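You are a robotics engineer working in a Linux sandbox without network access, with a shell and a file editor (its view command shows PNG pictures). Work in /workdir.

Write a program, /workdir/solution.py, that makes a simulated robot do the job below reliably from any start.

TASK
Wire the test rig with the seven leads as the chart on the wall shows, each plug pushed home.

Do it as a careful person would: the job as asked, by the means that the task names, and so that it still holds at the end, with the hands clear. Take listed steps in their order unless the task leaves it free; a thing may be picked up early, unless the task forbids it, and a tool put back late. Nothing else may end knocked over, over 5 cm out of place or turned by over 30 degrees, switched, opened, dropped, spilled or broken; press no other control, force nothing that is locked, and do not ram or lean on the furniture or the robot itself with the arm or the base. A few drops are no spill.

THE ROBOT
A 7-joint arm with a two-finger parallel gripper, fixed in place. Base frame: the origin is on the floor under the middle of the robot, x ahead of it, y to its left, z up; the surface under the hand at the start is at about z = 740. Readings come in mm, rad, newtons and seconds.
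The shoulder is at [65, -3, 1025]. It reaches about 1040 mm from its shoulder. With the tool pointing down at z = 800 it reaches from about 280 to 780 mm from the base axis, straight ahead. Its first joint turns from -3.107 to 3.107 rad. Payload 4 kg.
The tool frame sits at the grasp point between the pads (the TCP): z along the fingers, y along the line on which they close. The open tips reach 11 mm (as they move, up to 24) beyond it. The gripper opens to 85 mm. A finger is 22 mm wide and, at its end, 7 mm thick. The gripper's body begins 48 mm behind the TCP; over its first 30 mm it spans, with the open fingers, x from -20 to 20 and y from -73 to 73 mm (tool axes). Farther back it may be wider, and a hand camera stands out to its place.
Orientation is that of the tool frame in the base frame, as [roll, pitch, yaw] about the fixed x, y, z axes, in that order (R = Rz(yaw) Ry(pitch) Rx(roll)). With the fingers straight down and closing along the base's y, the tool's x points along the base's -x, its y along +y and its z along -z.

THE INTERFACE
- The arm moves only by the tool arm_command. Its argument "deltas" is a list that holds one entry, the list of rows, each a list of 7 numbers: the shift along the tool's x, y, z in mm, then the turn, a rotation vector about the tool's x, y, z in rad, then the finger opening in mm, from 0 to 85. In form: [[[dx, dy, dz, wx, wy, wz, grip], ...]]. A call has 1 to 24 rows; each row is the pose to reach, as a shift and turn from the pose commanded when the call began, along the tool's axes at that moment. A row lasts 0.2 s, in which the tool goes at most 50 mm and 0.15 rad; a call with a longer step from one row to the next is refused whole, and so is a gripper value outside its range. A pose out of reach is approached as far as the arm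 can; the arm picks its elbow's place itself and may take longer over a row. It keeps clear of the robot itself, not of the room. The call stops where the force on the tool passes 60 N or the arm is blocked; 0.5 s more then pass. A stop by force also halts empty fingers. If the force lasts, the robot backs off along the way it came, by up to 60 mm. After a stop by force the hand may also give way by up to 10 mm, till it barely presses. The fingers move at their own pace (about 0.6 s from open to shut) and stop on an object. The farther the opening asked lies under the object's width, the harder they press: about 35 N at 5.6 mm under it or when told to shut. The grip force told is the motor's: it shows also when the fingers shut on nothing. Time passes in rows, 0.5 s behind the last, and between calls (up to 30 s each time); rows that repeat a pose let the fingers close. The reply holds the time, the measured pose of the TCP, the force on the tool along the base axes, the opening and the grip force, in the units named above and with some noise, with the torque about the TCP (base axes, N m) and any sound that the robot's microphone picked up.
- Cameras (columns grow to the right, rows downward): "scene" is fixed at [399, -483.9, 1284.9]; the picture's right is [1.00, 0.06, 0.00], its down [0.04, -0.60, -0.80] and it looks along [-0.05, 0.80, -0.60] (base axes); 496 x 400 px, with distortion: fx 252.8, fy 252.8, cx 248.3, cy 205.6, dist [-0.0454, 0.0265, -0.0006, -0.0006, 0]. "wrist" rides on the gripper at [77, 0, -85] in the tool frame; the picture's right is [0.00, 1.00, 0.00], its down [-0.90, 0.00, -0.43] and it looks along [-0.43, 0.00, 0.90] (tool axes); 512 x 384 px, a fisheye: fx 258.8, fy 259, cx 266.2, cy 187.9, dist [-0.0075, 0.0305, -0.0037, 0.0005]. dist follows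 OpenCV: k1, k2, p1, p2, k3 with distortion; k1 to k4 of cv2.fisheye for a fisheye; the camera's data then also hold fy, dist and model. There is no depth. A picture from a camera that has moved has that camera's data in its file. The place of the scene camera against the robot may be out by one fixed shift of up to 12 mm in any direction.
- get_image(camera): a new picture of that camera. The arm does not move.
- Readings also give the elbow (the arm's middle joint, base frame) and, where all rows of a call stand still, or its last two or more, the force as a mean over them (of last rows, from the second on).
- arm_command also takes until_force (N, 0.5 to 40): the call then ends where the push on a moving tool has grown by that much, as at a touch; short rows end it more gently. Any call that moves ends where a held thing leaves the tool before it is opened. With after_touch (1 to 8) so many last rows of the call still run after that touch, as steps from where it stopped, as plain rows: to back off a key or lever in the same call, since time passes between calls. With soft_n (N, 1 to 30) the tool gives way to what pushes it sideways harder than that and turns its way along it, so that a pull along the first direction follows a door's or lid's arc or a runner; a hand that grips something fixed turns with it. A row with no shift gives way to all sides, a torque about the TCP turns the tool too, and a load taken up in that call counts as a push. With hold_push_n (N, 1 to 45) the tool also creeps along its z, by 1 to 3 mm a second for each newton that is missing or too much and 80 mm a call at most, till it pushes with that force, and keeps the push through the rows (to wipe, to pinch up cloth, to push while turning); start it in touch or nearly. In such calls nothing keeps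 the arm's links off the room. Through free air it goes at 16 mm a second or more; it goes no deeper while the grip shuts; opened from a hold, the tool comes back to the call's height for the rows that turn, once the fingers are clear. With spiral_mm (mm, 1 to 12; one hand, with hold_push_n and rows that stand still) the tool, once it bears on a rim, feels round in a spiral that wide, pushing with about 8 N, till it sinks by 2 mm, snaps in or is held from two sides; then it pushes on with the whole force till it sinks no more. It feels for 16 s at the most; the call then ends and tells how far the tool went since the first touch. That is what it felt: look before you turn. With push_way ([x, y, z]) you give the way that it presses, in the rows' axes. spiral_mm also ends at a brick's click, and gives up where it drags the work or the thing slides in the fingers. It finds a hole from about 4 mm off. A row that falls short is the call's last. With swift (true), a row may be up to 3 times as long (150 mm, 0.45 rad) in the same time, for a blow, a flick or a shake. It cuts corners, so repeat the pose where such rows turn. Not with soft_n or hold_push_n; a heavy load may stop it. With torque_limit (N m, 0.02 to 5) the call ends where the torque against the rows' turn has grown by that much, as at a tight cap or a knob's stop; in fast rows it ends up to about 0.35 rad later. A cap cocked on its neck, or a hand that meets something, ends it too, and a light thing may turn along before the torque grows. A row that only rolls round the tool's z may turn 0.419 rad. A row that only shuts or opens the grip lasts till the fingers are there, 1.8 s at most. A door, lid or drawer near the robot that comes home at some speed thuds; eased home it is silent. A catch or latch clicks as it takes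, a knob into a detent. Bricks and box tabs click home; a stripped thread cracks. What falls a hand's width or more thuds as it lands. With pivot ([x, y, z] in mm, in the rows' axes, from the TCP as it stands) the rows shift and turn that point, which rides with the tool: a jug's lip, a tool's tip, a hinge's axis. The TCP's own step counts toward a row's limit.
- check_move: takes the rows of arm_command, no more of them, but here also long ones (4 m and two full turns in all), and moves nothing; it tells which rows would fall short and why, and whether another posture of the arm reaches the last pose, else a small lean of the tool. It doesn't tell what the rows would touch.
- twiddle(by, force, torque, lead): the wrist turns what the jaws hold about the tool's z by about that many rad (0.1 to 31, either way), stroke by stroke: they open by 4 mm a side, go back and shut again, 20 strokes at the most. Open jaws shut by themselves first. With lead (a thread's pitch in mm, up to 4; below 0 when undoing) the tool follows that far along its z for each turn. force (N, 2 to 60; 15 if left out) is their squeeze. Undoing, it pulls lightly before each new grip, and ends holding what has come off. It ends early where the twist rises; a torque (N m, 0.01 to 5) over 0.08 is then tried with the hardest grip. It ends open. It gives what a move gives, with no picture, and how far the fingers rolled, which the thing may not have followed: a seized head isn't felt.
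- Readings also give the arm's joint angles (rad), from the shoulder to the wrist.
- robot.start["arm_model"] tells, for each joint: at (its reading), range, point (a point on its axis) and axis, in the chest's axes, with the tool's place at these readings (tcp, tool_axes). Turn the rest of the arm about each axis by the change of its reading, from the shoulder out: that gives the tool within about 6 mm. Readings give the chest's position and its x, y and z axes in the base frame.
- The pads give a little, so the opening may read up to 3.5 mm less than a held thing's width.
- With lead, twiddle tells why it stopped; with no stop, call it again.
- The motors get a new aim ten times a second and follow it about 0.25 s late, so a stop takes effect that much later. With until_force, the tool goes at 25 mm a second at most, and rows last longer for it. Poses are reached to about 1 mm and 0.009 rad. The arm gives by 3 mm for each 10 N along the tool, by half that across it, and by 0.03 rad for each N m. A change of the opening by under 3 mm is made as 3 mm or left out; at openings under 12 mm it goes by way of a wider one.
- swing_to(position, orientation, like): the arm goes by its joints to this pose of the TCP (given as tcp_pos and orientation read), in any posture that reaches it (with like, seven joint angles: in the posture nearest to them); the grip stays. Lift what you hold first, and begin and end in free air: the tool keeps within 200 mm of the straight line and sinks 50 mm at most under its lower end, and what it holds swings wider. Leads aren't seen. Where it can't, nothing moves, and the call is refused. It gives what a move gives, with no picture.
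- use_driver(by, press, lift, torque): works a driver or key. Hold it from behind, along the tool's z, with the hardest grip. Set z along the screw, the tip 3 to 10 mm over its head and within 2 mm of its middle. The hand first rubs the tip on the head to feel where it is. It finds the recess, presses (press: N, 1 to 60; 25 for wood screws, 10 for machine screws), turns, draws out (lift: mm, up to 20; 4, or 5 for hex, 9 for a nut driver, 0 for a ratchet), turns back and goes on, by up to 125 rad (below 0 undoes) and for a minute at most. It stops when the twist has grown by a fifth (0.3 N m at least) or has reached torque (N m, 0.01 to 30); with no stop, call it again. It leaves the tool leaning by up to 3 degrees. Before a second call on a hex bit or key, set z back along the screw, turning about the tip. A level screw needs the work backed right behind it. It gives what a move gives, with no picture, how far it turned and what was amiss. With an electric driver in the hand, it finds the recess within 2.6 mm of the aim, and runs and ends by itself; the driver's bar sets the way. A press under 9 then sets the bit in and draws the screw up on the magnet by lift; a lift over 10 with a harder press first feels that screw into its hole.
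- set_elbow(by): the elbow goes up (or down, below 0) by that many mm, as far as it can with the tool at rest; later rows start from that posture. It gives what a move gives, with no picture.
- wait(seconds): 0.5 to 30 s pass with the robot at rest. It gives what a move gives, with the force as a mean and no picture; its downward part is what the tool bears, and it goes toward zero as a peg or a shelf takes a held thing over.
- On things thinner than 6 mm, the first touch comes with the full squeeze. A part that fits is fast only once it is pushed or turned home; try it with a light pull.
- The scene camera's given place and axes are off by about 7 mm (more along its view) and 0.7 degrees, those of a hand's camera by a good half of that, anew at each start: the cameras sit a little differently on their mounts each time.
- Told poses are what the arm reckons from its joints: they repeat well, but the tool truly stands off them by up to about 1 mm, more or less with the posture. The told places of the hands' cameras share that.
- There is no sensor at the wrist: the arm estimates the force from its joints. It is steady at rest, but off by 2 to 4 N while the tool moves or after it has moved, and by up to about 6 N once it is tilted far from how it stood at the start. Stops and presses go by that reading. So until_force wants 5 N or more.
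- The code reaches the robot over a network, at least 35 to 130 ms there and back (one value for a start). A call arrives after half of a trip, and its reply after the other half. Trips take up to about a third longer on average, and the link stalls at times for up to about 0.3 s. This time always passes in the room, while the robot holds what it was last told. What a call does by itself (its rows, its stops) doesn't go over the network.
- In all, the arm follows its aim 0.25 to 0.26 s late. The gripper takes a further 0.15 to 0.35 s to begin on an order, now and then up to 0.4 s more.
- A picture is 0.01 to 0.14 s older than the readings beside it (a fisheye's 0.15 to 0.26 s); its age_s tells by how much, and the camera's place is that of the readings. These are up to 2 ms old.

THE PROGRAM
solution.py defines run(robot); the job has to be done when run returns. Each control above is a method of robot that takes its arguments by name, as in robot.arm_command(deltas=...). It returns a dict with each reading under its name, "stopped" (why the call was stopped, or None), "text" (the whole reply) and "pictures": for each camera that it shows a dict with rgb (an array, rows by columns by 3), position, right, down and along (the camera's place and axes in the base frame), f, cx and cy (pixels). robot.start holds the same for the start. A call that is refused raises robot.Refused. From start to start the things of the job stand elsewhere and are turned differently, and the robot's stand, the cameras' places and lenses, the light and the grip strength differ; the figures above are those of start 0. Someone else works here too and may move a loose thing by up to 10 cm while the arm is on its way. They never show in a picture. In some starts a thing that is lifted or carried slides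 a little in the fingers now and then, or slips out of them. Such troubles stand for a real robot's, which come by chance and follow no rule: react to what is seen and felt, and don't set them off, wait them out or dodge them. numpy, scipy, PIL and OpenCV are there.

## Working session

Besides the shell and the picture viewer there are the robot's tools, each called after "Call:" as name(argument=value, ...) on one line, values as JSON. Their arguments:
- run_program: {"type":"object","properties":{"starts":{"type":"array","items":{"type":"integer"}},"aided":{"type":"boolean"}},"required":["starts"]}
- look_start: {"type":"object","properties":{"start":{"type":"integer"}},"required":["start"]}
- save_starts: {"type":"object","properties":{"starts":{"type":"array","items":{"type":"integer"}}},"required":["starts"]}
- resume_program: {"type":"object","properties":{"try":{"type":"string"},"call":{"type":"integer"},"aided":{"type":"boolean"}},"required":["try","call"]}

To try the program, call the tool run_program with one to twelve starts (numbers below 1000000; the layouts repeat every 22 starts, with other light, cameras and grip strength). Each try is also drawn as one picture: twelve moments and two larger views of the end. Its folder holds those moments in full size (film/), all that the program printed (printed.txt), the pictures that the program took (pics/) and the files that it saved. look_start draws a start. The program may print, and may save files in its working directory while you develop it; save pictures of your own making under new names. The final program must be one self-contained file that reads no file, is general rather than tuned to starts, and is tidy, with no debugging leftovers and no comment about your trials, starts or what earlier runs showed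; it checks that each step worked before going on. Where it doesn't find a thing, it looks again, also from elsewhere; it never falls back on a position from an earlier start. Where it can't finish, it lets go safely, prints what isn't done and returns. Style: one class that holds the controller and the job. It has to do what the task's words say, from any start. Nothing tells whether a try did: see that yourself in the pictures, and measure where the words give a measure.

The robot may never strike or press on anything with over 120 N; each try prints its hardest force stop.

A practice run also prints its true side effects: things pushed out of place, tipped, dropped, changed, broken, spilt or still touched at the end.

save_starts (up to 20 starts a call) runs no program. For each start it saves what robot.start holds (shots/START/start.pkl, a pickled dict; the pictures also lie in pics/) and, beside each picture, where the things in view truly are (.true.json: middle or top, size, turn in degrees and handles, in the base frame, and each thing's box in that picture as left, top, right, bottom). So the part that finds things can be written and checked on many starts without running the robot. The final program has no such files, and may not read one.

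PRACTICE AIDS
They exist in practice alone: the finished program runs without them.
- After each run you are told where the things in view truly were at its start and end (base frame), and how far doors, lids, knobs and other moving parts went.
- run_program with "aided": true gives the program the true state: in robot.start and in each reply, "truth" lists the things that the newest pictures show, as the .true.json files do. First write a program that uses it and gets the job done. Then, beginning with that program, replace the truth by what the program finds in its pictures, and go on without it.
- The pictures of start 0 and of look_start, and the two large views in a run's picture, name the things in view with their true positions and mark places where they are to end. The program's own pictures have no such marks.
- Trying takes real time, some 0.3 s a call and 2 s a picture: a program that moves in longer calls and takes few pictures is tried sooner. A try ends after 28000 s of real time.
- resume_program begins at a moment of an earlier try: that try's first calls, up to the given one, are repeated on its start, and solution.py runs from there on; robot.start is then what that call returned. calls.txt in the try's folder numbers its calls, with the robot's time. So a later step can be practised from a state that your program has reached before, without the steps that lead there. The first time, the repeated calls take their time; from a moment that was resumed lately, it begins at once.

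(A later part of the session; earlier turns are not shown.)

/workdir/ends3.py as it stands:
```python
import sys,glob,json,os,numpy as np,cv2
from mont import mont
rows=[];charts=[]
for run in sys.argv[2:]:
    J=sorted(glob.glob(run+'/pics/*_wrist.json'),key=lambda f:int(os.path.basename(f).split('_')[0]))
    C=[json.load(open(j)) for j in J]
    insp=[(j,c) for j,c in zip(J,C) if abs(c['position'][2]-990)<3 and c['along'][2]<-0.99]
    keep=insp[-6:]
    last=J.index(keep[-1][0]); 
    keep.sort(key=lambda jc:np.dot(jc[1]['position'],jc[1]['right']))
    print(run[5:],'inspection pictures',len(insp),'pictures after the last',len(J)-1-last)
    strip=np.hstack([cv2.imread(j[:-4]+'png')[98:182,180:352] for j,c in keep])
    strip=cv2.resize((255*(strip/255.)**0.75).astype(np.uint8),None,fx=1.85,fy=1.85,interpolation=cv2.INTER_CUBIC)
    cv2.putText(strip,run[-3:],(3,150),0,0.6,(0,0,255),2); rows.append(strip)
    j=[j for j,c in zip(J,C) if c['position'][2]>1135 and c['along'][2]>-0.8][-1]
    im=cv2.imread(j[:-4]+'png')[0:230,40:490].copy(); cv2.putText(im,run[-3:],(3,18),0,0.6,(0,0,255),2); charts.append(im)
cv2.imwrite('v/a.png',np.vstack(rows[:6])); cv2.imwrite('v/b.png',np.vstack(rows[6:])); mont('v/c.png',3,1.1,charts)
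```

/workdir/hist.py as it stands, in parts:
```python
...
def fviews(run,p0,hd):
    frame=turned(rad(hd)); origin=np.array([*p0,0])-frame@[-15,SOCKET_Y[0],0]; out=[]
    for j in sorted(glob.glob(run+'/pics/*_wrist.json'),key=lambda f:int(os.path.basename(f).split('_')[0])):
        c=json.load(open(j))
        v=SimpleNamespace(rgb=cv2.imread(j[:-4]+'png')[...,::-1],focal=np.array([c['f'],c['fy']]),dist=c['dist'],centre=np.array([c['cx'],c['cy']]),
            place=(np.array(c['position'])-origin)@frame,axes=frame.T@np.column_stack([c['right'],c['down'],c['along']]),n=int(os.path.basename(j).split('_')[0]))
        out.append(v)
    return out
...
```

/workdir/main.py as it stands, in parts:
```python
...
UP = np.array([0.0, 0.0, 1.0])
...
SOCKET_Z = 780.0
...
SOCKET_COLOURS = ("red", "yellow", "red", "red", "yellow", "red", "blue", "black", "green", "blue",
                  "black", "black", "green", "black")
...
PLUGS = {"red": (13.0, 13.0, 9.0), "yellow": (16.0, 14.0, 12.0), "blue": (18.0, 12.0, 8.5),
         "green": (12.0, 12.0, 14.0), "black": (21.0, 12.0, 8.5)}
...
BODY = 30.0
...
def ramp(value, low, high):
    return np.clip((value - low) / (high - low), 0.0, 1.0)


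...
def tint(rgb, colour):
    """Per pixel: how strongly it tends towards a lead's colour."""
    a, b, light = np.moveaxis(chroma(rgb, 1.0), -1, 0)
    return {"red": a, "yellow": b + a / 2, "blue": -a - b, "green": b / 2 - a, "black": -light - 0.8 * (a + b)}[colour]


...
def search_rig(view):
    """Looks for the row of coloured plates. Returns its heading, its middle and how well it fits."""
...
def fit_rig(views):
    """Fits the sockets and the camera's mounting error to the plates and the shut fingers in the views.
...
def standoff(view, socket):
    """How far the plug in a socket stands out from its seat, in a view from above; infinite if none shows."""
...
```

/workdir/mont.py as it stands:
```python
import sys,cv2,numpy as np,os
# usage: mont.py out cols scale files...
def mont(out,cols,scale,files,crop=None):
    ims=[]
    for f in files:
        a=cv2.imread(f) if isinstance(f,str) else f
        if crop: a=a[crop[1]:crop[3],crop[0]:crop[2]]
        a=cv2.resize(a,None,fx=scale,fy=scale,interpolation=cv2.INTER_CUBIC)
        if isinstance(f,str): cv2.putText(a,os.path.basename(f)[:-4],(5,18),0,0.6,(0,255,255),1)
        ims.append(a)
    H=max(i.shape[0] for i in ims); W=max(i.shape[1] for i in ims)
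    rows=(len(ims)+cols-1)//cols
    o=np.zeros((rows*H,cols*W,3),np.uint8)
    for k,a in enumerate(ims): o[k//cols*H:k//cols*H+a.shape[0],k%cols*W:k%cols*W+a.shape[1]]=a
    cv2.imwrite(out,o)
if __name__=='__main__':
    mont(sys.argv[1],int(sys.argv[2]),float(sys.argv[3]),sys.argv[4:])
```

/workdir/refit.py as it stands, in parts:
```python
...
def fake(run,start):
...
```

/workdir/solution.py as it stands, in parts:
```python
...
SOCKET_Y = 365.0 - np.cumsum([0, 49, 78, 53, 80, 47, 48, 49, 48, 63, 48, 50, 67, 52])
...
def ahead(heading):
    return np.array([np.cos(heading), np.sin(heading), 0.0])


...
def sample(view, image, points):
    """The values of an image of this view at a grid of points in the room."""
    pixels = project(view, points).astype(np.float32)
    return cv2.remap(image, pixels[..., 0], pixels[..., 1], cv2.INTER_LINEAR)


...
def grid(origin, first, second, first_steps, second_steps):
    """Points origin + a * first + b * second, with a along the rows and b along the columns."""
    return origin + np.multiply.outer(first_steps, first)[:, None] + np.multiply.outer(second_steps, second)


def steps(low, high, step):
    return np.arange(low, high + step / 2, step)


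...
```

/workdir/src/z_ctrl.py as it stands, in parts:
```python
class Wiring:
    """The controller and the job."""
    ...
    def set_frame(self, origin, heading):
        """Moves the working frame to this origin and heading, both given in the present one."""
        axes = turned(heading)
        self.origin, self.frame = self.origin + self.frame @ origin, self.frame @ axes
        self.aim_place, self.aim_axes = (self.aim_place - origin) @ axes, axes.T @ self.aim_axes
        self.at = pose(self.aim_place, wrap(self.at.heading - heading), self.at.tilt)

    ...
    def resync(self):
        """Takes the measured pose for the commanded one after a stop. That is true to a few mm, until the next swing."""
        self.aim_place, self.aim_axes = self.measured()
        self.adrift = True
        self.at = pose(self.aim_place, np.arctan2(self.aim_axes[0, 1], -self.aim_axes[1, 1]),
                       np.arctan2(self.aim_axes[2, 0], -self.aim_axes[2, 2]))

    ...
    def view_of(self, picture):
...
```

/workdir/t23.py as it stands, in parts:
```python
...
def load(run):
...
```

```bash
cd /workdir && cmp solution.py final_v9.py && python3 ends3.py x runs/032_start1{75,71,55,56,57,58,59,61,62,63,64,65}
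```

```text
032_start175 inspection pictures 6 pictures after the last 1
032_start171 inspection pictures 12 pictures after the last 1
032_start155 inspection pictures 12 pictures after the last 1
032_start156 inspection pictures 6 pictures after the last 1
032_start157 inspection pictures 6 pictures after the last 1
032_start158 inspection pictures 6 pictures after the last 1
032_start159 inspection pictures 6 pictures after the last 1
032_start161 inspection pictures 6 pictures after the last 1
032_start162 inspection pictures 6 pictures after the last 1
032_start163 inspection pictures 11 pictures after the last 4
032_start164 inspection pictures 12 pictures after the last 1
032_start165 inspection pictures 12 pictures after the last 1
```

View /workdir/v/a.png

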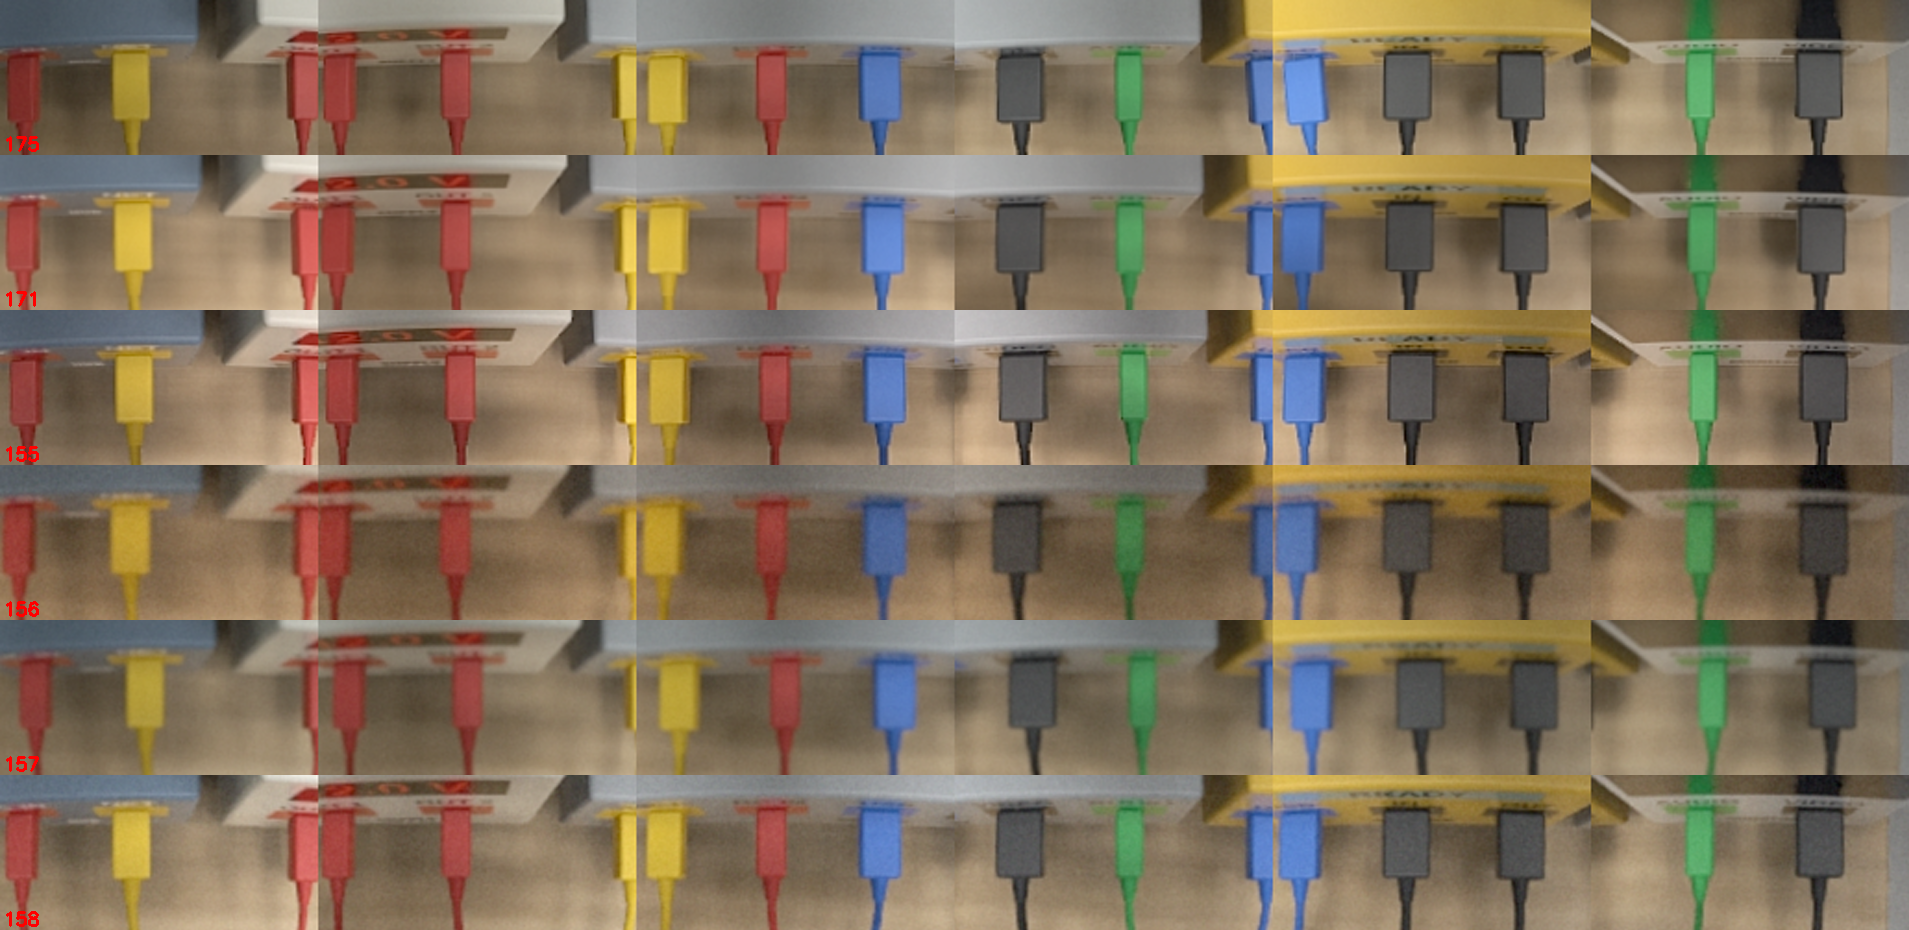

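View /workdir/v/b.png

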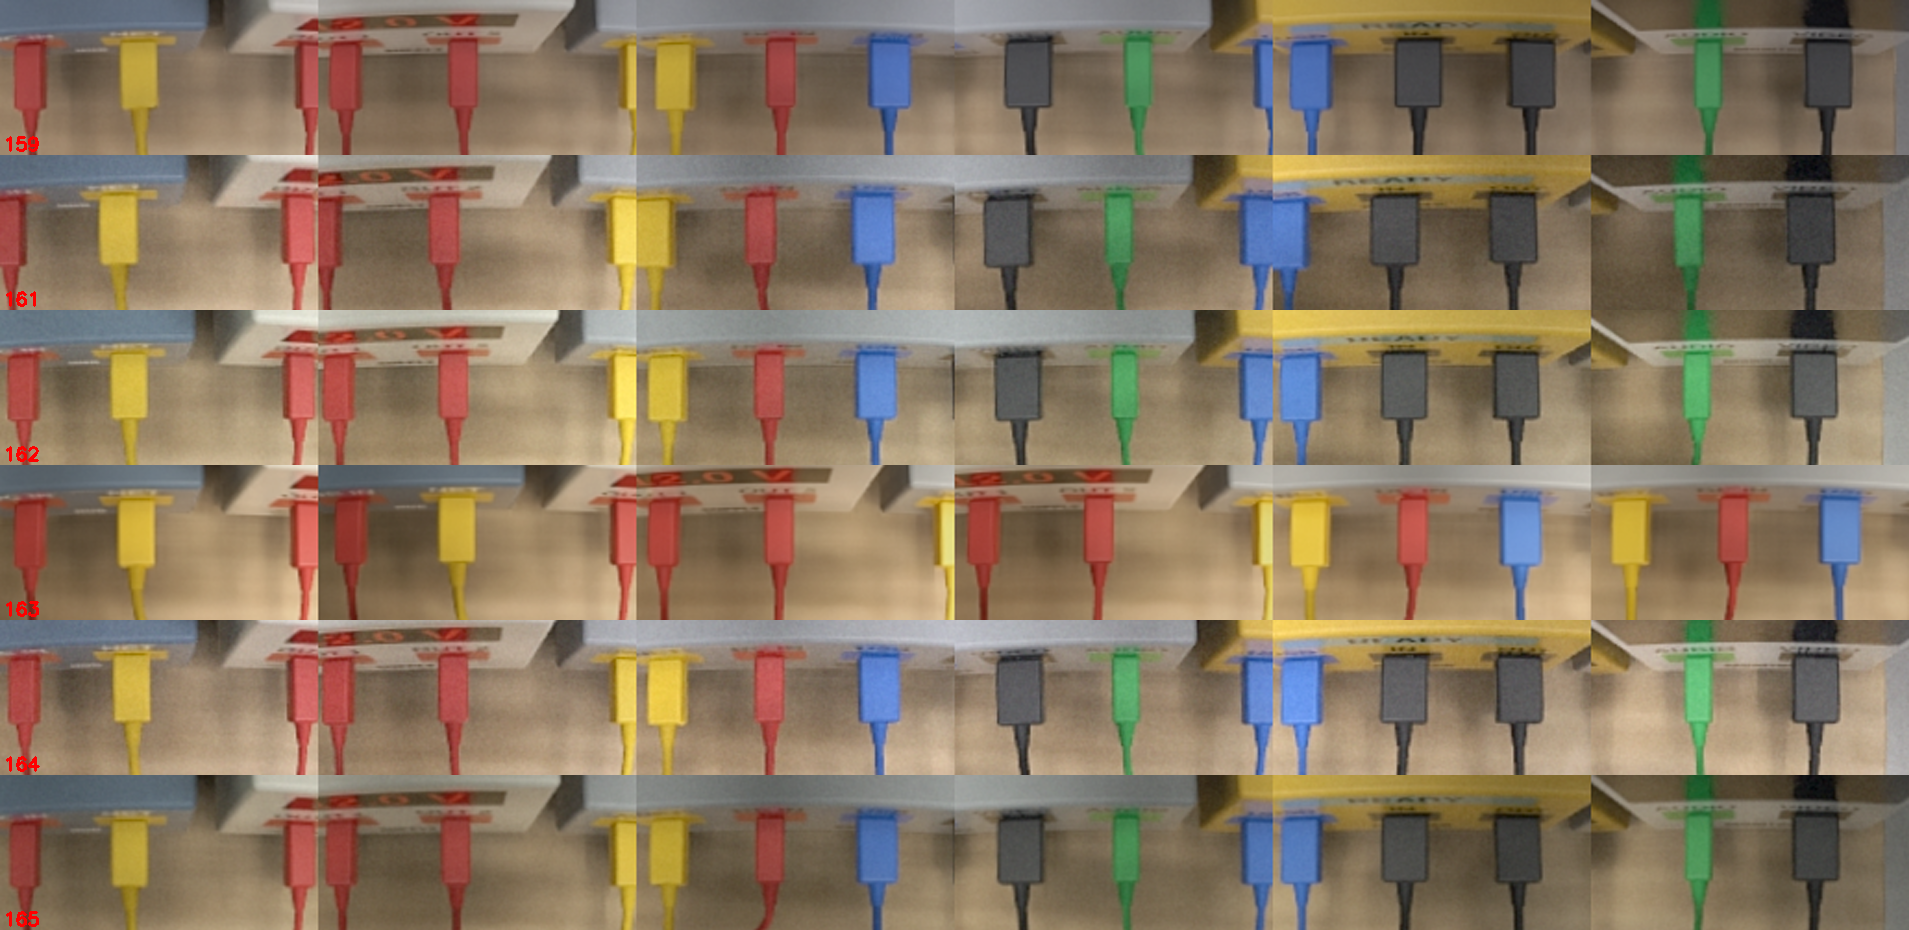

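View /workdir/v/c.png

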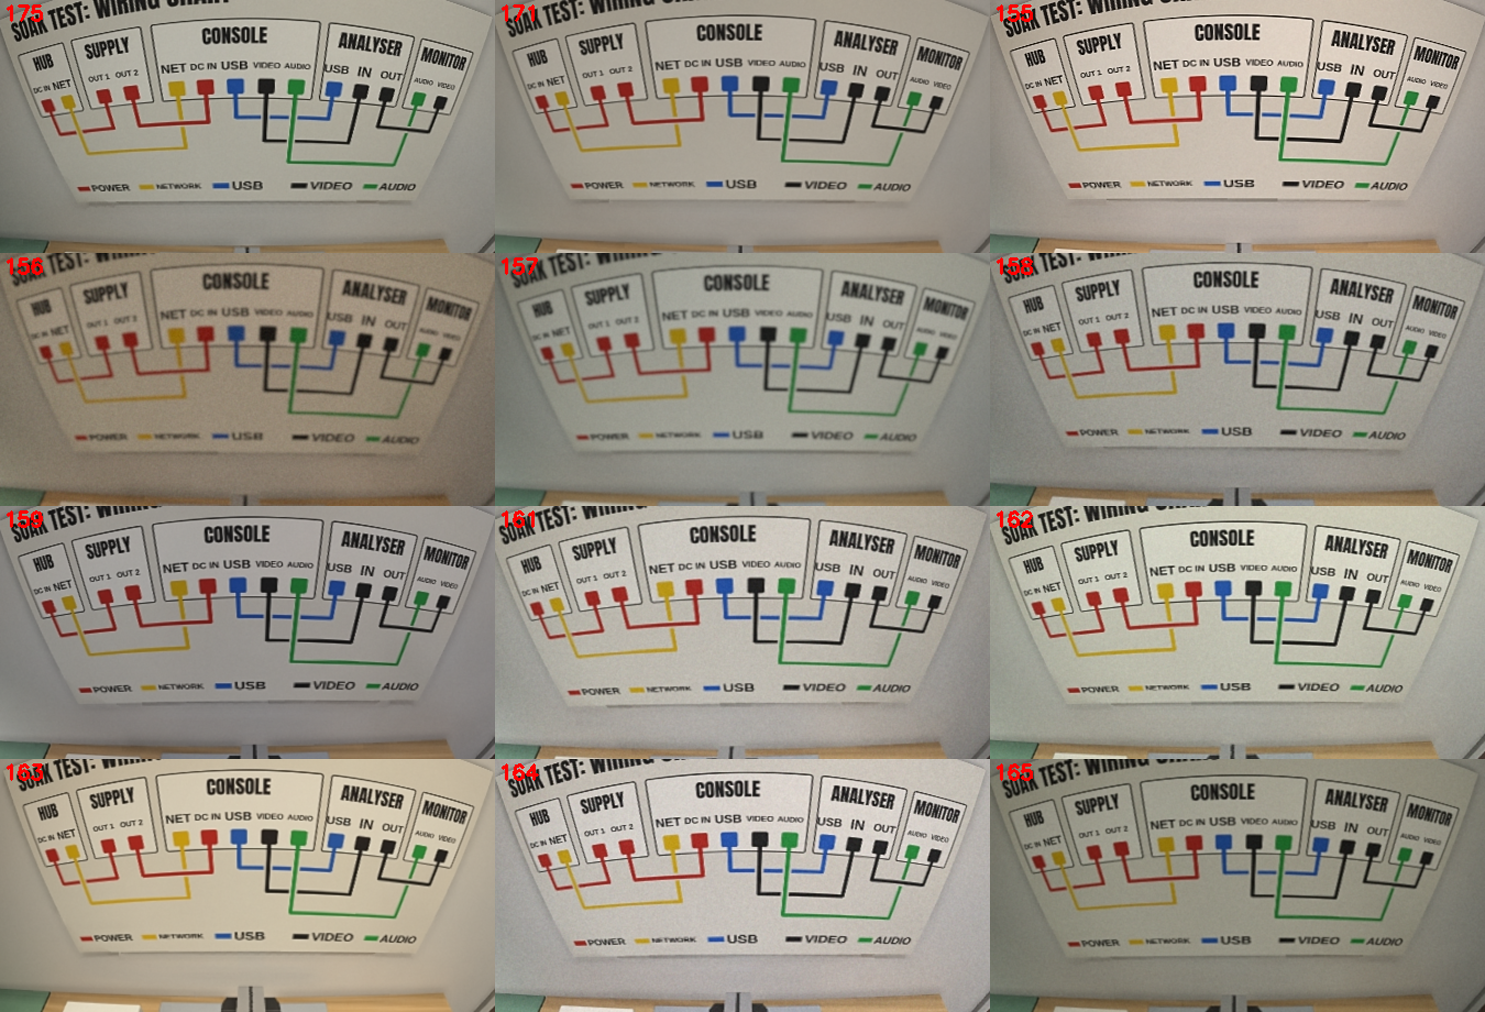

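```bash
cd /workdir && cat > t1.py <<'E'
from hist import *
ims=[]
for run,p0,hd,socks in [('runs/032_start175',(154,722),45,[6,9,10]),('runs/032_start163',(620,352),0,[7,8,9,10,11,12,13]),('runs/032_start164',(260.5,686.5),45,[9,10])]:
    V=[v for v in fviews(run,p0,hd) if abs(v.place[2]-990)<12 and v.axes[2,2]<-0.98]
    print(run,[(v.n,round(v.place[1]),round(v.place[2],1)) for v in V[-6:]])
    for s in socks:
        v=min(V[-6:],key=lambda v:abs(v.place[1]-SOCKET_Y[s]))
        im=sample(v,np.ascontiguousarray(v.rgb),grid(np.array([-15,SOCKET_Y[s],786.]),-ahead(0),-ahead(np.pi/2),steps(-30,40,0.2),steps(-25,25,0.2)))[...,::-1]
        im=(255*(im/255.)**0.7).astype(np.uint8).copy(); cv2.putText(im,'%s s%d'%(run[-3:],s),(5,18),0,0.6,(0,0,255),2); ims.append(im)
mont('v/a.png',6,1,ims)
E
python3 t1.py; grep -n "def standoff" -A28 solution.py
```

```text
runs/032_start175 [(400, -335, np.float64(989.1)), (402, -206, np.float64(989.9)), (404, -78, np.float64(989.4)), (406, 50, np.float64(989.8)), (408, 178, np.float64(989.4)), (410, 306, np.float64(989.6))]
runs/032_start163 [(414, 306, np.float64(989.0)), (416, 177, np.float64(988.3)), (418, 49, np.float64(988.1)), (420, -78, np.float64(986.4)), (422, -206, np.float64(986.1)), (424, -335, np.float64(985.4))]
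runs/032_start164 [(416, 305, np.float64(989.4)), (418, 176, np.float64(989.4)), (420, 48, np.float64(989.3)), (422, -80, np.float64(989.7)), (424, -207, np.float64(990.2)), (426, -336, np.float64(989.9))]
604:def standoff(view, socket):
605-    """How far the plug in a socket stands out from its seat, in a view from above; infinite if none shows."""
606-    colour = SOCKET_COLOURS[socket]
607-    width, height, _ = PLUGS[colour]
608-    along, across = steps(-46, -14, 0.5), steps(-width / 2 - 7, width / 2 + 7, 0.5)
609-    level = [0, SOCKET_Y[socket], SOCKET_Z] + np.copysign(height / 2, view.place[0] + BODY) * UP
610-    strength = tint(sample(view, view.rgb.astype(np.float32), grid(level, ahead(0), ahead(np.pi / 2), along, across)), colour)
611-    body = np.percentile(strength[along > -27][:, abs(across) < width / 2 - 2], 25)
612-    ground = np.median(strength[:, abs(across) > width / 2 + 3])
613-    if body - ground < 0.2:
614-        return np.inf
615-    breadth = ramp(strength, ground, body)[:, abs(across) < width / 2 + 2].sum(1)
616-    widening = np.maximum(ndimage.gaussian_filter1d(breadth, 2.4, order=1), 0)
617-    near = abs(along - along[(widening * (along < -26)).argmax()]) < 2.1
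618-    return -BODY - np.average(along[near], weights=widening[near] ** 2 + 1e-9)
619-
620-
621-# ---------------------------------------------------------------- planning
622-
623-def where(plug):
624-    return np.array([*plug.spot, plug.heading])
625-
626-
627-def fingertip_pose(spot, heading, tilt, above):
628-    """The hand's pose with its fingertips' front corners over the spot and their rear ones `above` the table."""
629-    corner = np.append(spot, TABLE_Z + above + 2 * FINGER_HALF * np.sin(tilt))
630-    return pose(corner - hand_axes(heading, tilt) @ [FINGER_HALF, 0, FINGER_END], heading, tilt)
631-
632-
```

View /workdir/v/a.png

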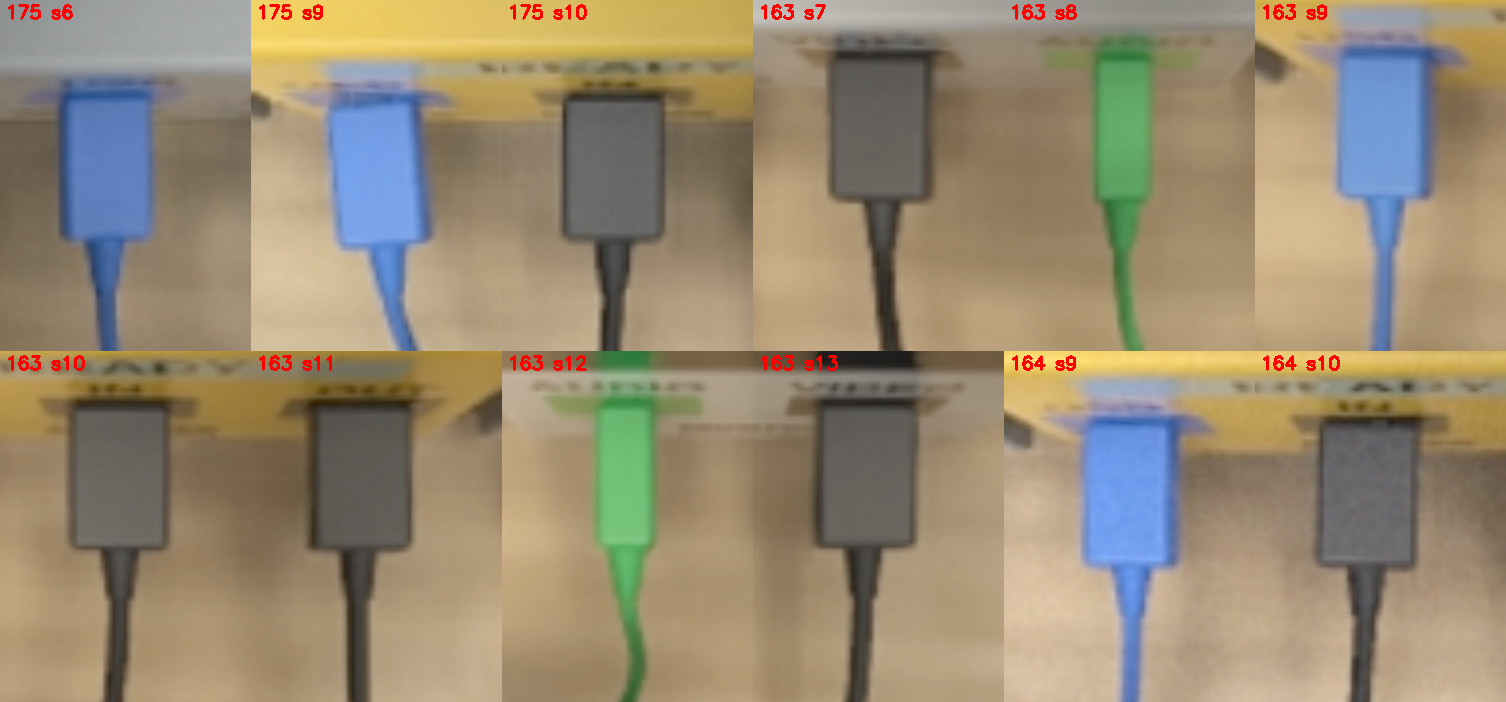

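```bash
cd /workdir && cat refit.py; ls shots | tr '\n' ' '; ls runs | tr '\n' ' ' | cut -c1-3000; ls runs/032_start175/pics | head -30 | tr '\n' ' '; cat runs/032_start175/pics/400_wrist.json
```

```text
# rebuilds the controller's state for a run of the final build: refit.py run start
import sys,glob,json,os,pickle,cv2
from main import *
def fake(run,start):
    s=pickle.load(open('shots/%d/start.pkl'%start,'rb')); p=s['pictures']['wrist']; R=Rotation.from_euler('xyz',s['orientation']).as_matrix()
    cam=lambda c:np.column_stack([c['right'],c['down'],c['along']])
    X,t=R.T@cam(p),(np.array(p['position'])-s['tcp_pos'])@R
    out=[]
    for j in sorted(glob.glob(run+'/pics/*_wrist.json'),key=lambda f:int(os.path.basename(f).split('_')[0])):
        c=json.load(open(j)); c['rgb']=cv2.imread(j[:-4]+'png')[...,::-1].copy(); T=Rotation.from_matrix(cam(c)@X.T)
        out.append((dict(tcp_pos=np.array(c['position'])-T.as_matrix()@t,orientation=T.as_euler('xyz'),width=0.0),c))
    return s,out
def refit(run,start):
    s,P=fake(run,start); w=Wiring(SimpleNamespace(start=s)); w.resync()
    def view(k): w.reading=P[k][0]; return w.view_of(P[k][1])
    heading,middle,score=search_rig(view(1)); w.set_frame(middle-SOCKET_Z*UP,heading)
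    rig=fit_rig([view(k) for k in range(2,14)]); w.set_frame(rig.origin,rig.heading); print(rig.seen,rig.misfit,w.origin)
    return dict(origin=w.origin.tolist(),frame=w.frame.tolist(),mount_error=rig.mount_error.tolist(),sockets=rig.sockets.tolist(),
                links=[(0,2),(1,4),(3,5),(6,9),(7,10),(8,12),(11,13)],seated=[],opening=0.0)
if __name__=='__main__':
    st=refit(sys.argv[1],int(sys.argv[2])); st['seated']=eval(sys.argv[3]); st['opening']=float(sys.argv[4])
    pickle.dump({int(sys.argv[5]):(0,0,dict(state=st))},open(sys.argv[1]+'/log.pkl','wb'))
0 1 10 11 12 13 14 149 15 153 16 17 18 19 2 20 21 22 23 24 25 26 27 3 4 5 6 7 8 9 003_start2 004_start2 005_start2 006_start2 007_start2 008_start0 008_start4 009_start1 009_start11 009_start12 009_start16 009_start17 009_start20 009_start7 009_start8 010_start2 011_start0 011_start12 011_start7 012_start7 013_start7 014_start10 014_start13 014_start3 014_start5 014_start6 014_start9 015_start3 016_start14 016_start15 016_start18 016_start19 016_start21 016_start23 016_start24 016_start26 017_start26 018_start28 018_start31 018_start32 018_start35 018_start36 018_start37 018_start45 018_start48 019_start36 020_start110 020_start111 020_start112 020_start113 020_start114 020_start115 020_start116 020_start117 020_start118 020_start119 020_start120 020_start121 021_start116 022_start116 023_start122 023_start123 023_start124 023_start125 023_start126 023_start127 023_start128 023_start129 023_start130 023_start131 023_start132 023_start138 024_start37 025_start133 025_start134 025_start135 025_start136 025_start137 025_start139 025_start140 025_start141 025_start142 025_start143 025_start147 025_start154 026_start144 026_start145 026_start146 026_start148 026_start149 026_start150 026_start151 026_start152 026_start153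 026_start160 027_start153 028_start153 030_start153 031_start153 032_start155 032_start156 032_start157 032_start158 032_start159 032_start161 032_start162 032_start163 032_start164 032_start165 032_start171 032_start175 
000_scene.json 000_scene.png 000_wrist.json 000_wrist.png 003_wrist.json 003_wrist.png 005_wrist.json 005_wrist.png 008_wrist.json 008_wrist.png 010_wrist.json 010_wrist.png 013_wrist.json 013_wrist.png 015_wrist.json 015_wrist.png 018_wrist.json 018_wrist.png 020_wrist.json 020_wrist.png 023_wrist.json 023_wrist.png 025_wrist.json 025_wrist.png 028_wrist.json 028_wrist.png 030_wrist.json 030_wrist.png 032_wrist.json 032_wrist.png {"position": [635.6, 213.7, 989.1], "right": [0.7082, -0.706, -0.002], "down": [-0.7025, -0.705, 0.0964], "along": [-0.0695, -0.0667, -0.9953], "f": 258.8, "cx": 266.2, "cy": 187.9, "fy": 259.0, "dist": [-0.0075, 0.0305, -0.0037, 0.0005], "model": "fisheye", "age_s": 0.22}
```

```bash
cd /workdir && python3 build.py final >/dev/null && cat > insp.py <<'E'
import sys,glob,pickle,io,contextlib
from refit import *
from multiprocessing import Pool
def job(run):
    s,P=fake(run,0); w=Wiring(SimpleNamespace(start=s)); w.resync()
    def view(k): w.reading=P[k][0]; return w.view_of(P[k][1])
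    heading,middle,score=search_rig(view(1)); w.set_frame(middle-SOCKET_Z*UP,heading)
    rig=fit_rig([view(k) for k in range(2,14)]); w.set_frame(rig.origin,rig.heading); w.mount_error=rig.mount_error
    ks=[k for k in range(15,len(P)) if abs(P[k][1]['position'][2]-990)<8 and P[k][1]['along'][2]<-0.99]
    V=[view(k) for k in ks]; V=[v for v in V if abs(v.told_place[0]+35)<10][-6:]
    for v in V: del v.clear
    return run[5:],V
if __name__=='__main__':
    runs=[r for r in sorted(glob.glob('runs/02[356]_*')+glob.glob('runs/032_*')) if not r.endswith('153')]
    with Pool(4) as p: R=p.map(job,runs)
    pickle.dump(R,open('insp.pkl','wb')); print([(r,len(V)) for r,V in R if len(V)!=6],len(R))
E
nproc; time python3 insp.py
```

```text
2
[] 45
real	2m24.570s
user	4m41.293s
sys	0m2.923s
```

```bash
cd /workdir && cat > t2.py <<'E'
import pickle
from main import *
def standoff2(view, socket):
    colour = SOCKET_COLOURS[socket]
    width, height, _ = PLUGS[colour]
    along, across = steps(-46, -8, 0.5), steps(-width / 2 - 7, width / 2 + 7, 0.5)
    level = [0, SOCKET_Y[socket], SOCKET_Z] + np.copysign(height / 2, view.place[0] + BODY) * UP
    strength = tint(sample(view, view.rgb.astype(np.float32), grid(level, ahead(0), ahead(np.pi / 2), along, across)), colour)
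    body = np.percentile(strength[along > -27][:, abs(across) < width / 2 - 2], 25)
    ground = np.median(strength[:, abs(across) > width / 2 + 3])
    if body - ground < 0.2:
        return np.inf,0
    share = ramp(strength, ground, body)
    breadth = share[:, abs(across) < width / 2 + 2].sum(1)
    widening = np.maximum(ndimage.gaussian_filter1d(breadth, 2.4, order=1), 0)
    near = abs(along - along[(widening * (along < -26)).argmax()]) < 2.1
    core = ramp(share[along > -27], 0.3, 0.7) + 1e-9
    skew = np.polyfit(along[along > -27], core @ across / core.sum(1), 1)[0]
    return -BODY - np.average(along[near], weights=widening[near] ** 2 + 1e-9), skew
R=pickle.load(open('insp.pkl','rb')); S=[];O=[];D=[]
for run,V in R:
    vs=[min(V,key=lambda v:abs(v.place[1]-SOCKET_Y[s])) for s in range(14)]
    r=np.array([standoff2(v,s) for s,v in enumerate(vs)]); old=np.array([standoff(v,s) for s,v in enumerate(vs)])
    D.append(r[:,0]-old)
    S.append(np.degrees(r[:,1])); o=r[:,0]+abs(r[:,1])*[PLUGS[c][0]/2 for c in SOCKET_COLOURS]; o-=np.clip(np.median([0,*o]),-.8,.8); O.append(o)
    old-=np.clip(np.median([0,*old]),-.8,.8)
    f=[(s,round(old[s],1),round(o[s],1),round(S[-1][s],1)) for s in range(14) if o[s]>0.7 or abs(S[-1][s])>2]
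    if f: print(run,[tuple(map(float,x)) for x in f])
S=np.array(S); print(np.median(S,0).round(1)); print((1.48*np.median(abs(S-np.median(S,0)),0)).round(1)); print(np.abs(D).max())
E
python3 t2.py
```

```text
023_start122 [(7.0, 0.1, 0.5, -3.1), (10.0, -0.1, 1.1, -7.5), (11.0, -0.1, 0.1, 2.3)]
023_start123 [(7.0, -0.6, 0.8, -8.3), (9.0, 0.7, 0.9, -2.1), (10.0, 0.8, 3.0, -13.2), (11.0, 0.4, 1.4, 6.4), (13.0, -0.5, 0.3, -5.4)]
023_start124 [(1.0, 0.9, 1.0, 1.7), (7.0, -0.2, 0.6, -5.6), (10.0, 0.9, 3.1, -12.7), (13.0, -0.1, 0.9, -6.2)]
023_start125 [(7.0, -0.1, 1.0, -7.0), (10.0, 0.2, 0.6, -2.5), (11.0, 1.7, 2.1, 2.4)]
023_start126 [(7.0, -0.3, 1.2, -9.4), (10.0, -0.2, 1.7, -11.5), (11.0, -0.3, 0.9, 7.6), (13.0, 0.2, 0.4, -2.1)]
023_start127 [(1.0, 0.6, 0.8, 0.9), (7.0, -0.4, 0.5, -5.7), (10.0, 0.2, 2.2, -12.0), (11.0, -0.0, 1.0, 6.8), (13.0, 0.1, 0.9, -5.4)]
023_start128 [(3.0, 1.0, 0.8, 0.3), (7.0, -0.1, 1.0, -7.5), (10.0, 0.1, 2.5, -14.7), (11.0, 0.0, 0.3, 2.9)]
023_start129 [(7.0, 0.1, 1.0, -6.7), (10.0, -0.1, 0.9, -7.5), (11.0, -0.0, 1.1, 7.2)]
023_start130 [(7.0, -0.1, 1.2, -9.6), (10.0, 0.3, 2.1, -12.6), (13.0, 0.0, 0.8, -6.2)]
023_start131 [(4.0, 0.9, 1.1, -1.3), (7.0, -0.0, 1.1, -6.7), (9.0, 1.1, 1.7, 4.1), (10.0, -0.1, 1.2, -7.1), (11.0, 0.1, 0.8, 4.4)]
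023_start132 [(7.0, 0.1, 1.1, -6.2), (10.0, -0.3, 1.0, -7.6), (11.0, 0.0, 1.7, 9.6)]
023_start138 [(7.0, -0.4, 0.5, -5.8), (10.0, 0.1, 1.2, -6.5), (11.0, -0.0, 1.3, 8.1)]
025_start133 [(7.0, -0.1, 0.7, -6.9), (10.0, -0.0, 1.5, -10.5), (11.0, -0.2, 0.5, 5.8)]
025_start134 [(7.0, -0.6, 0.3, -5.4), (10.0, 0.2, 2.1, -11.2), (11.0, 0.2, 1.7, 8.5), (13.0, 0.2, 1.1, -5.4)]
025_start135 [(7.0, -0.4, 0.8, -7.6), (10.0, 0.9, 3.0, -12.8), (11.0, 0.5, 1.3, 5.8), (13.0, -0.4, 0.4, -5.3)]
025_start136 [(7.0, 0.1, 1.3, -8.3), (10.0, 0.1, 2.3, -13.8), (11.0, -0.2, 0.2, 3.6), (13.0, -0.4, 0.0, -3.9)]
025_start137 [(7.0, 0.0, 0.4, -2.8), (10.0, 0.2, 1.3, -6.8), (13.0, 0.1, 1.4, -7.8)]
025_start139 [(7.0, -0.3, 0.9, -6.9), (10.0, 0.0, 0.3, -2.1), (11.0, 0.1, 0.3, 2.0)]
025_start140 [(7.0, -0.0, 1.0, -6.0), (10.0, 0.2, 1.8, -9.5), (11.0, 0.2, 1.5, 7.3), (13.0, -0.1, 0.3, 2.6)]
025_start141 [(7.0, -0.1, 0.7, -5.4), (10.0, 0.1, 1.3, -6.8), (11.0, -0.3, 1.2, 8.5)]
025_start142 [(7.0, 0.2, 1.1, -5.7), (10.0, 0.5, 2.0, -8.7), (11.0, 0.0, 0.5, 3.3), (13.0, 0.5, 2.1, -9.2)]
025_start143 [(7.0, -0.5, 0.6, -6.6), (10.0, 0.2, 1.9, -10.1), (11.0, 0.2, 1.3, 6.7), (13.0, -0.4, 0.3, -4.2)]
025_start147 [(4.0, 0.6, 0.9, -0.6), (7.0, -0.0, 1.5, -9.1), (10.0, 0.6, 3.1, -13.9)]
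025_start154 [(7.0, -0.0, 1.5, -8.7), (10.0, 0.6, 2.1, -8.3), (11.0, 0.4, 1.0, 3.5), (13.0, 0.6, 1.8, -7.2)]
026_start144 [(7.0, 0.0, 0.7, -6.0), (10.0, -0.0, 1.3, -9.5), (11.0, -0.0, 1.4, 9.9)]
026_start145 [(10.0, 0.1, 1.0, -5.5), (11.0, 0.4, 1.1, 4.8)]
026_start146 [(7.0, -0.5, 0.6, -7.1), (10.0, 0.5, 1.9, -8.5), (11.0, 0.1, 0.5, 2.9), (13.0, 0.0, 1.1, -6.6)]
026_start148 [(7.0, -0.1, 0.8, -6.0), (10.0, 0.6, 2.2, -9.9), (11.0, -0.4, 0.2, 4.0), (13.0, 0.1, 0.5, -3.4)]
026_start149 [(2.0, 0.1, 0.0, -2.5), (7.0, -0.0, 0.4, -4.2), (10.0, 0.3, 1.1, -6.5), (13.0, -0.4, 0.6, -7.2)]
026_start150 [(7.0, 0.0, 1.1, -6.4), (9.0, 0.8, 0.9, -0.3), (10.0, 1.0, 2.6, -9.3), (11.0, 1.1, 2.8, 9.5), (12.0, 1.9, 1.9, -1.1), (13.0, 1.7, 2.4, -4.5)]
026_start151 [(7.0, 0.0, 1.1, -6.3), (10.0, 0.2, 1.9, -9.4), (11.0, 0.4, 1.2, 4.9), (13.0, 0.3, 1.0, -3.6)]
026_start152 [(1.0, 0.8, 0.8, 1.3), (7.0, -0.0, 1.3, -8.3), (10.0, 0.2, 2.1, -11.5), (11.0, -0.2, 0.8, 6.5), (13.0, -0.1, 0.2, -3.0)]
026_start160 [(7.0, -0.1, 1.5, -8.9), (10.0, 0.2, 2.0, -10.6), (11.0, 0.4, 1.6, 6.9), (13.0, 0.1, 0.4, -2.4)]
032_start155 [(7.0, -0.4, -0.2, -2.3), (10.0, 0.3, 0.6, -3.3), (13.0, -0.4, 0.9, -8.9)]
032_start156 [(7.0, -0.1, 0.7, -6.8), (10.0, 0.0, 1.2, -8.7), (11.0, 0.0, 0.3, 4.3), (13.0, -0.0, 0.5, -5.2)]
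032_start157 [(7.0, -0.3, 0.9, -7.6), (10.0, 0.6, 1.9, -7.9), (11.0, 0.0, 0.4, 3.1), (13.0, -0.3, 0.7, -6.1)]
032_start158 [(7.0, -0.0, 1.3, -7.5), (10.0, 0.5, 3.1, -14.7), (11.0, 0.5, 1.0, 3.1)]
032_start159 [(7.0, -0.2, 0.8, -5.7), (10.0, 0.0, 1.6, -9.1), (11.0, 0.1, 1.7, 9.1), (13.0, 0.1, 0.4, -2.3)]
032_start161 [(7.0, 0.0, 1.6, -8.5), (10.0, 0.5, 2.6, -11.2), (11.0, 0.0, 1.3, 7.1)]
032_start162 [(7.0, -0.1, 0.6, -4.2), (10.0, 0.1, 0.6, -2.9), (11.0, 0.2, 1.5, 7.9), (13.0, -0.5, 0.2, 4.4)]
032_start163 [(1.0, 1.1, 1.1, 0.8), (7.0, 0.0, 1.2, -6.7), (10.0, -0.1, 1.6, -9.6), (11.0, -0.4, 0.4, 4.8)]
032_start164 [(7.0, 0.3, 0.7, -3.7), (10.0, 0.1, 1.2, -7.4), (11.0, -0.2, 1.2, 9.1), (13.0, -0.4, 0.0, 3.6)]
032_start165 [(7.0, -0.4, 0.6, -5.7), (10.0, 0.4, 2.6, -12.6)]
032_start171 [(11.0, -0.2, 1.1, 7.3)]
032_start175 [(7.0, 0.2, 1.2, -6.6), (9.0, 0.8, 1.5, 4.8), (10.0, 0.1, 2.6, -14.0), (11.0, 0.0, 0.9, 5.1)]
[ 0.1  1.   0.   0.4 -0.4 -0.3  0.  -6.6 -0.1 -0.4 -9.4  4.9 -0.3 -2.1]
[0.5 0.3 0.5 0.5 0.5 0.5 0.5 1.4 0.3 0.7 3.2 3.4 0.4 3.6]
0.24602971608461388
```

```bash
cd /workdir && cat > t3.py <<'E'
import pickle
from main import *
from mont import mont
R=dict(pickle.load(open('insp.pkl','rb'))); ims=[]
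for run,socks in [('026_start150',[6,9,10,11,12,13]),('032_start163',[0,1,2,4,12,13])]:
    V=R[run]; print(run,[(v.place.round(1).tolist()) for v in V])
    for s in socks:
        v=min(V,key=lambda v:abs(v.place[1]-SOCKET_Y[s]))
        im=sample(v,np.ascontiguousarray(v.rgb),grid(np.array([-15,SOCKET_Y[s],786.]),-ahead(0),-ahead(np.pi/2),steps(-30,40,0.2),steps(-25,25,0.2)))[...,::-1]
        im=(255*(im/255.)**0.7).astype(np.uint8).copy(); cv2.putText(im,'%s s%d %.1f'%(run[-3:],s,standoff(v,s)),(5,18),0,0.6,(0,0,255),2)
        for r in (75,225): cv2.line(im,(0,r),(50,r),(0,0,255),1); cv2.line(im,(200,r),(250,r),(0,0,255),1)
        ims.append(im)
mont('v/a.png',6,1,ims)
E
python3 t3.py
```

```text
026_start150 [[-36.0, -333.1, 995.2], [-36.2, -204.4, 995.2], [-36.0, -76.6, 995.6], [-36.4, 51.4, 995.5], [-36.1, 178.8, 996.2], [-36.3, 307.0, 995.1]]
032_start163 [[-41.1, 306.4, 993.9], [-41.6, 177.9, 993.2], [-41.5, 49.8, 993.0], [-41.8, -78.0, 991.3], [-42.1, -205.7, 991.0], [-41.9, -334.4, 990.3]]
```

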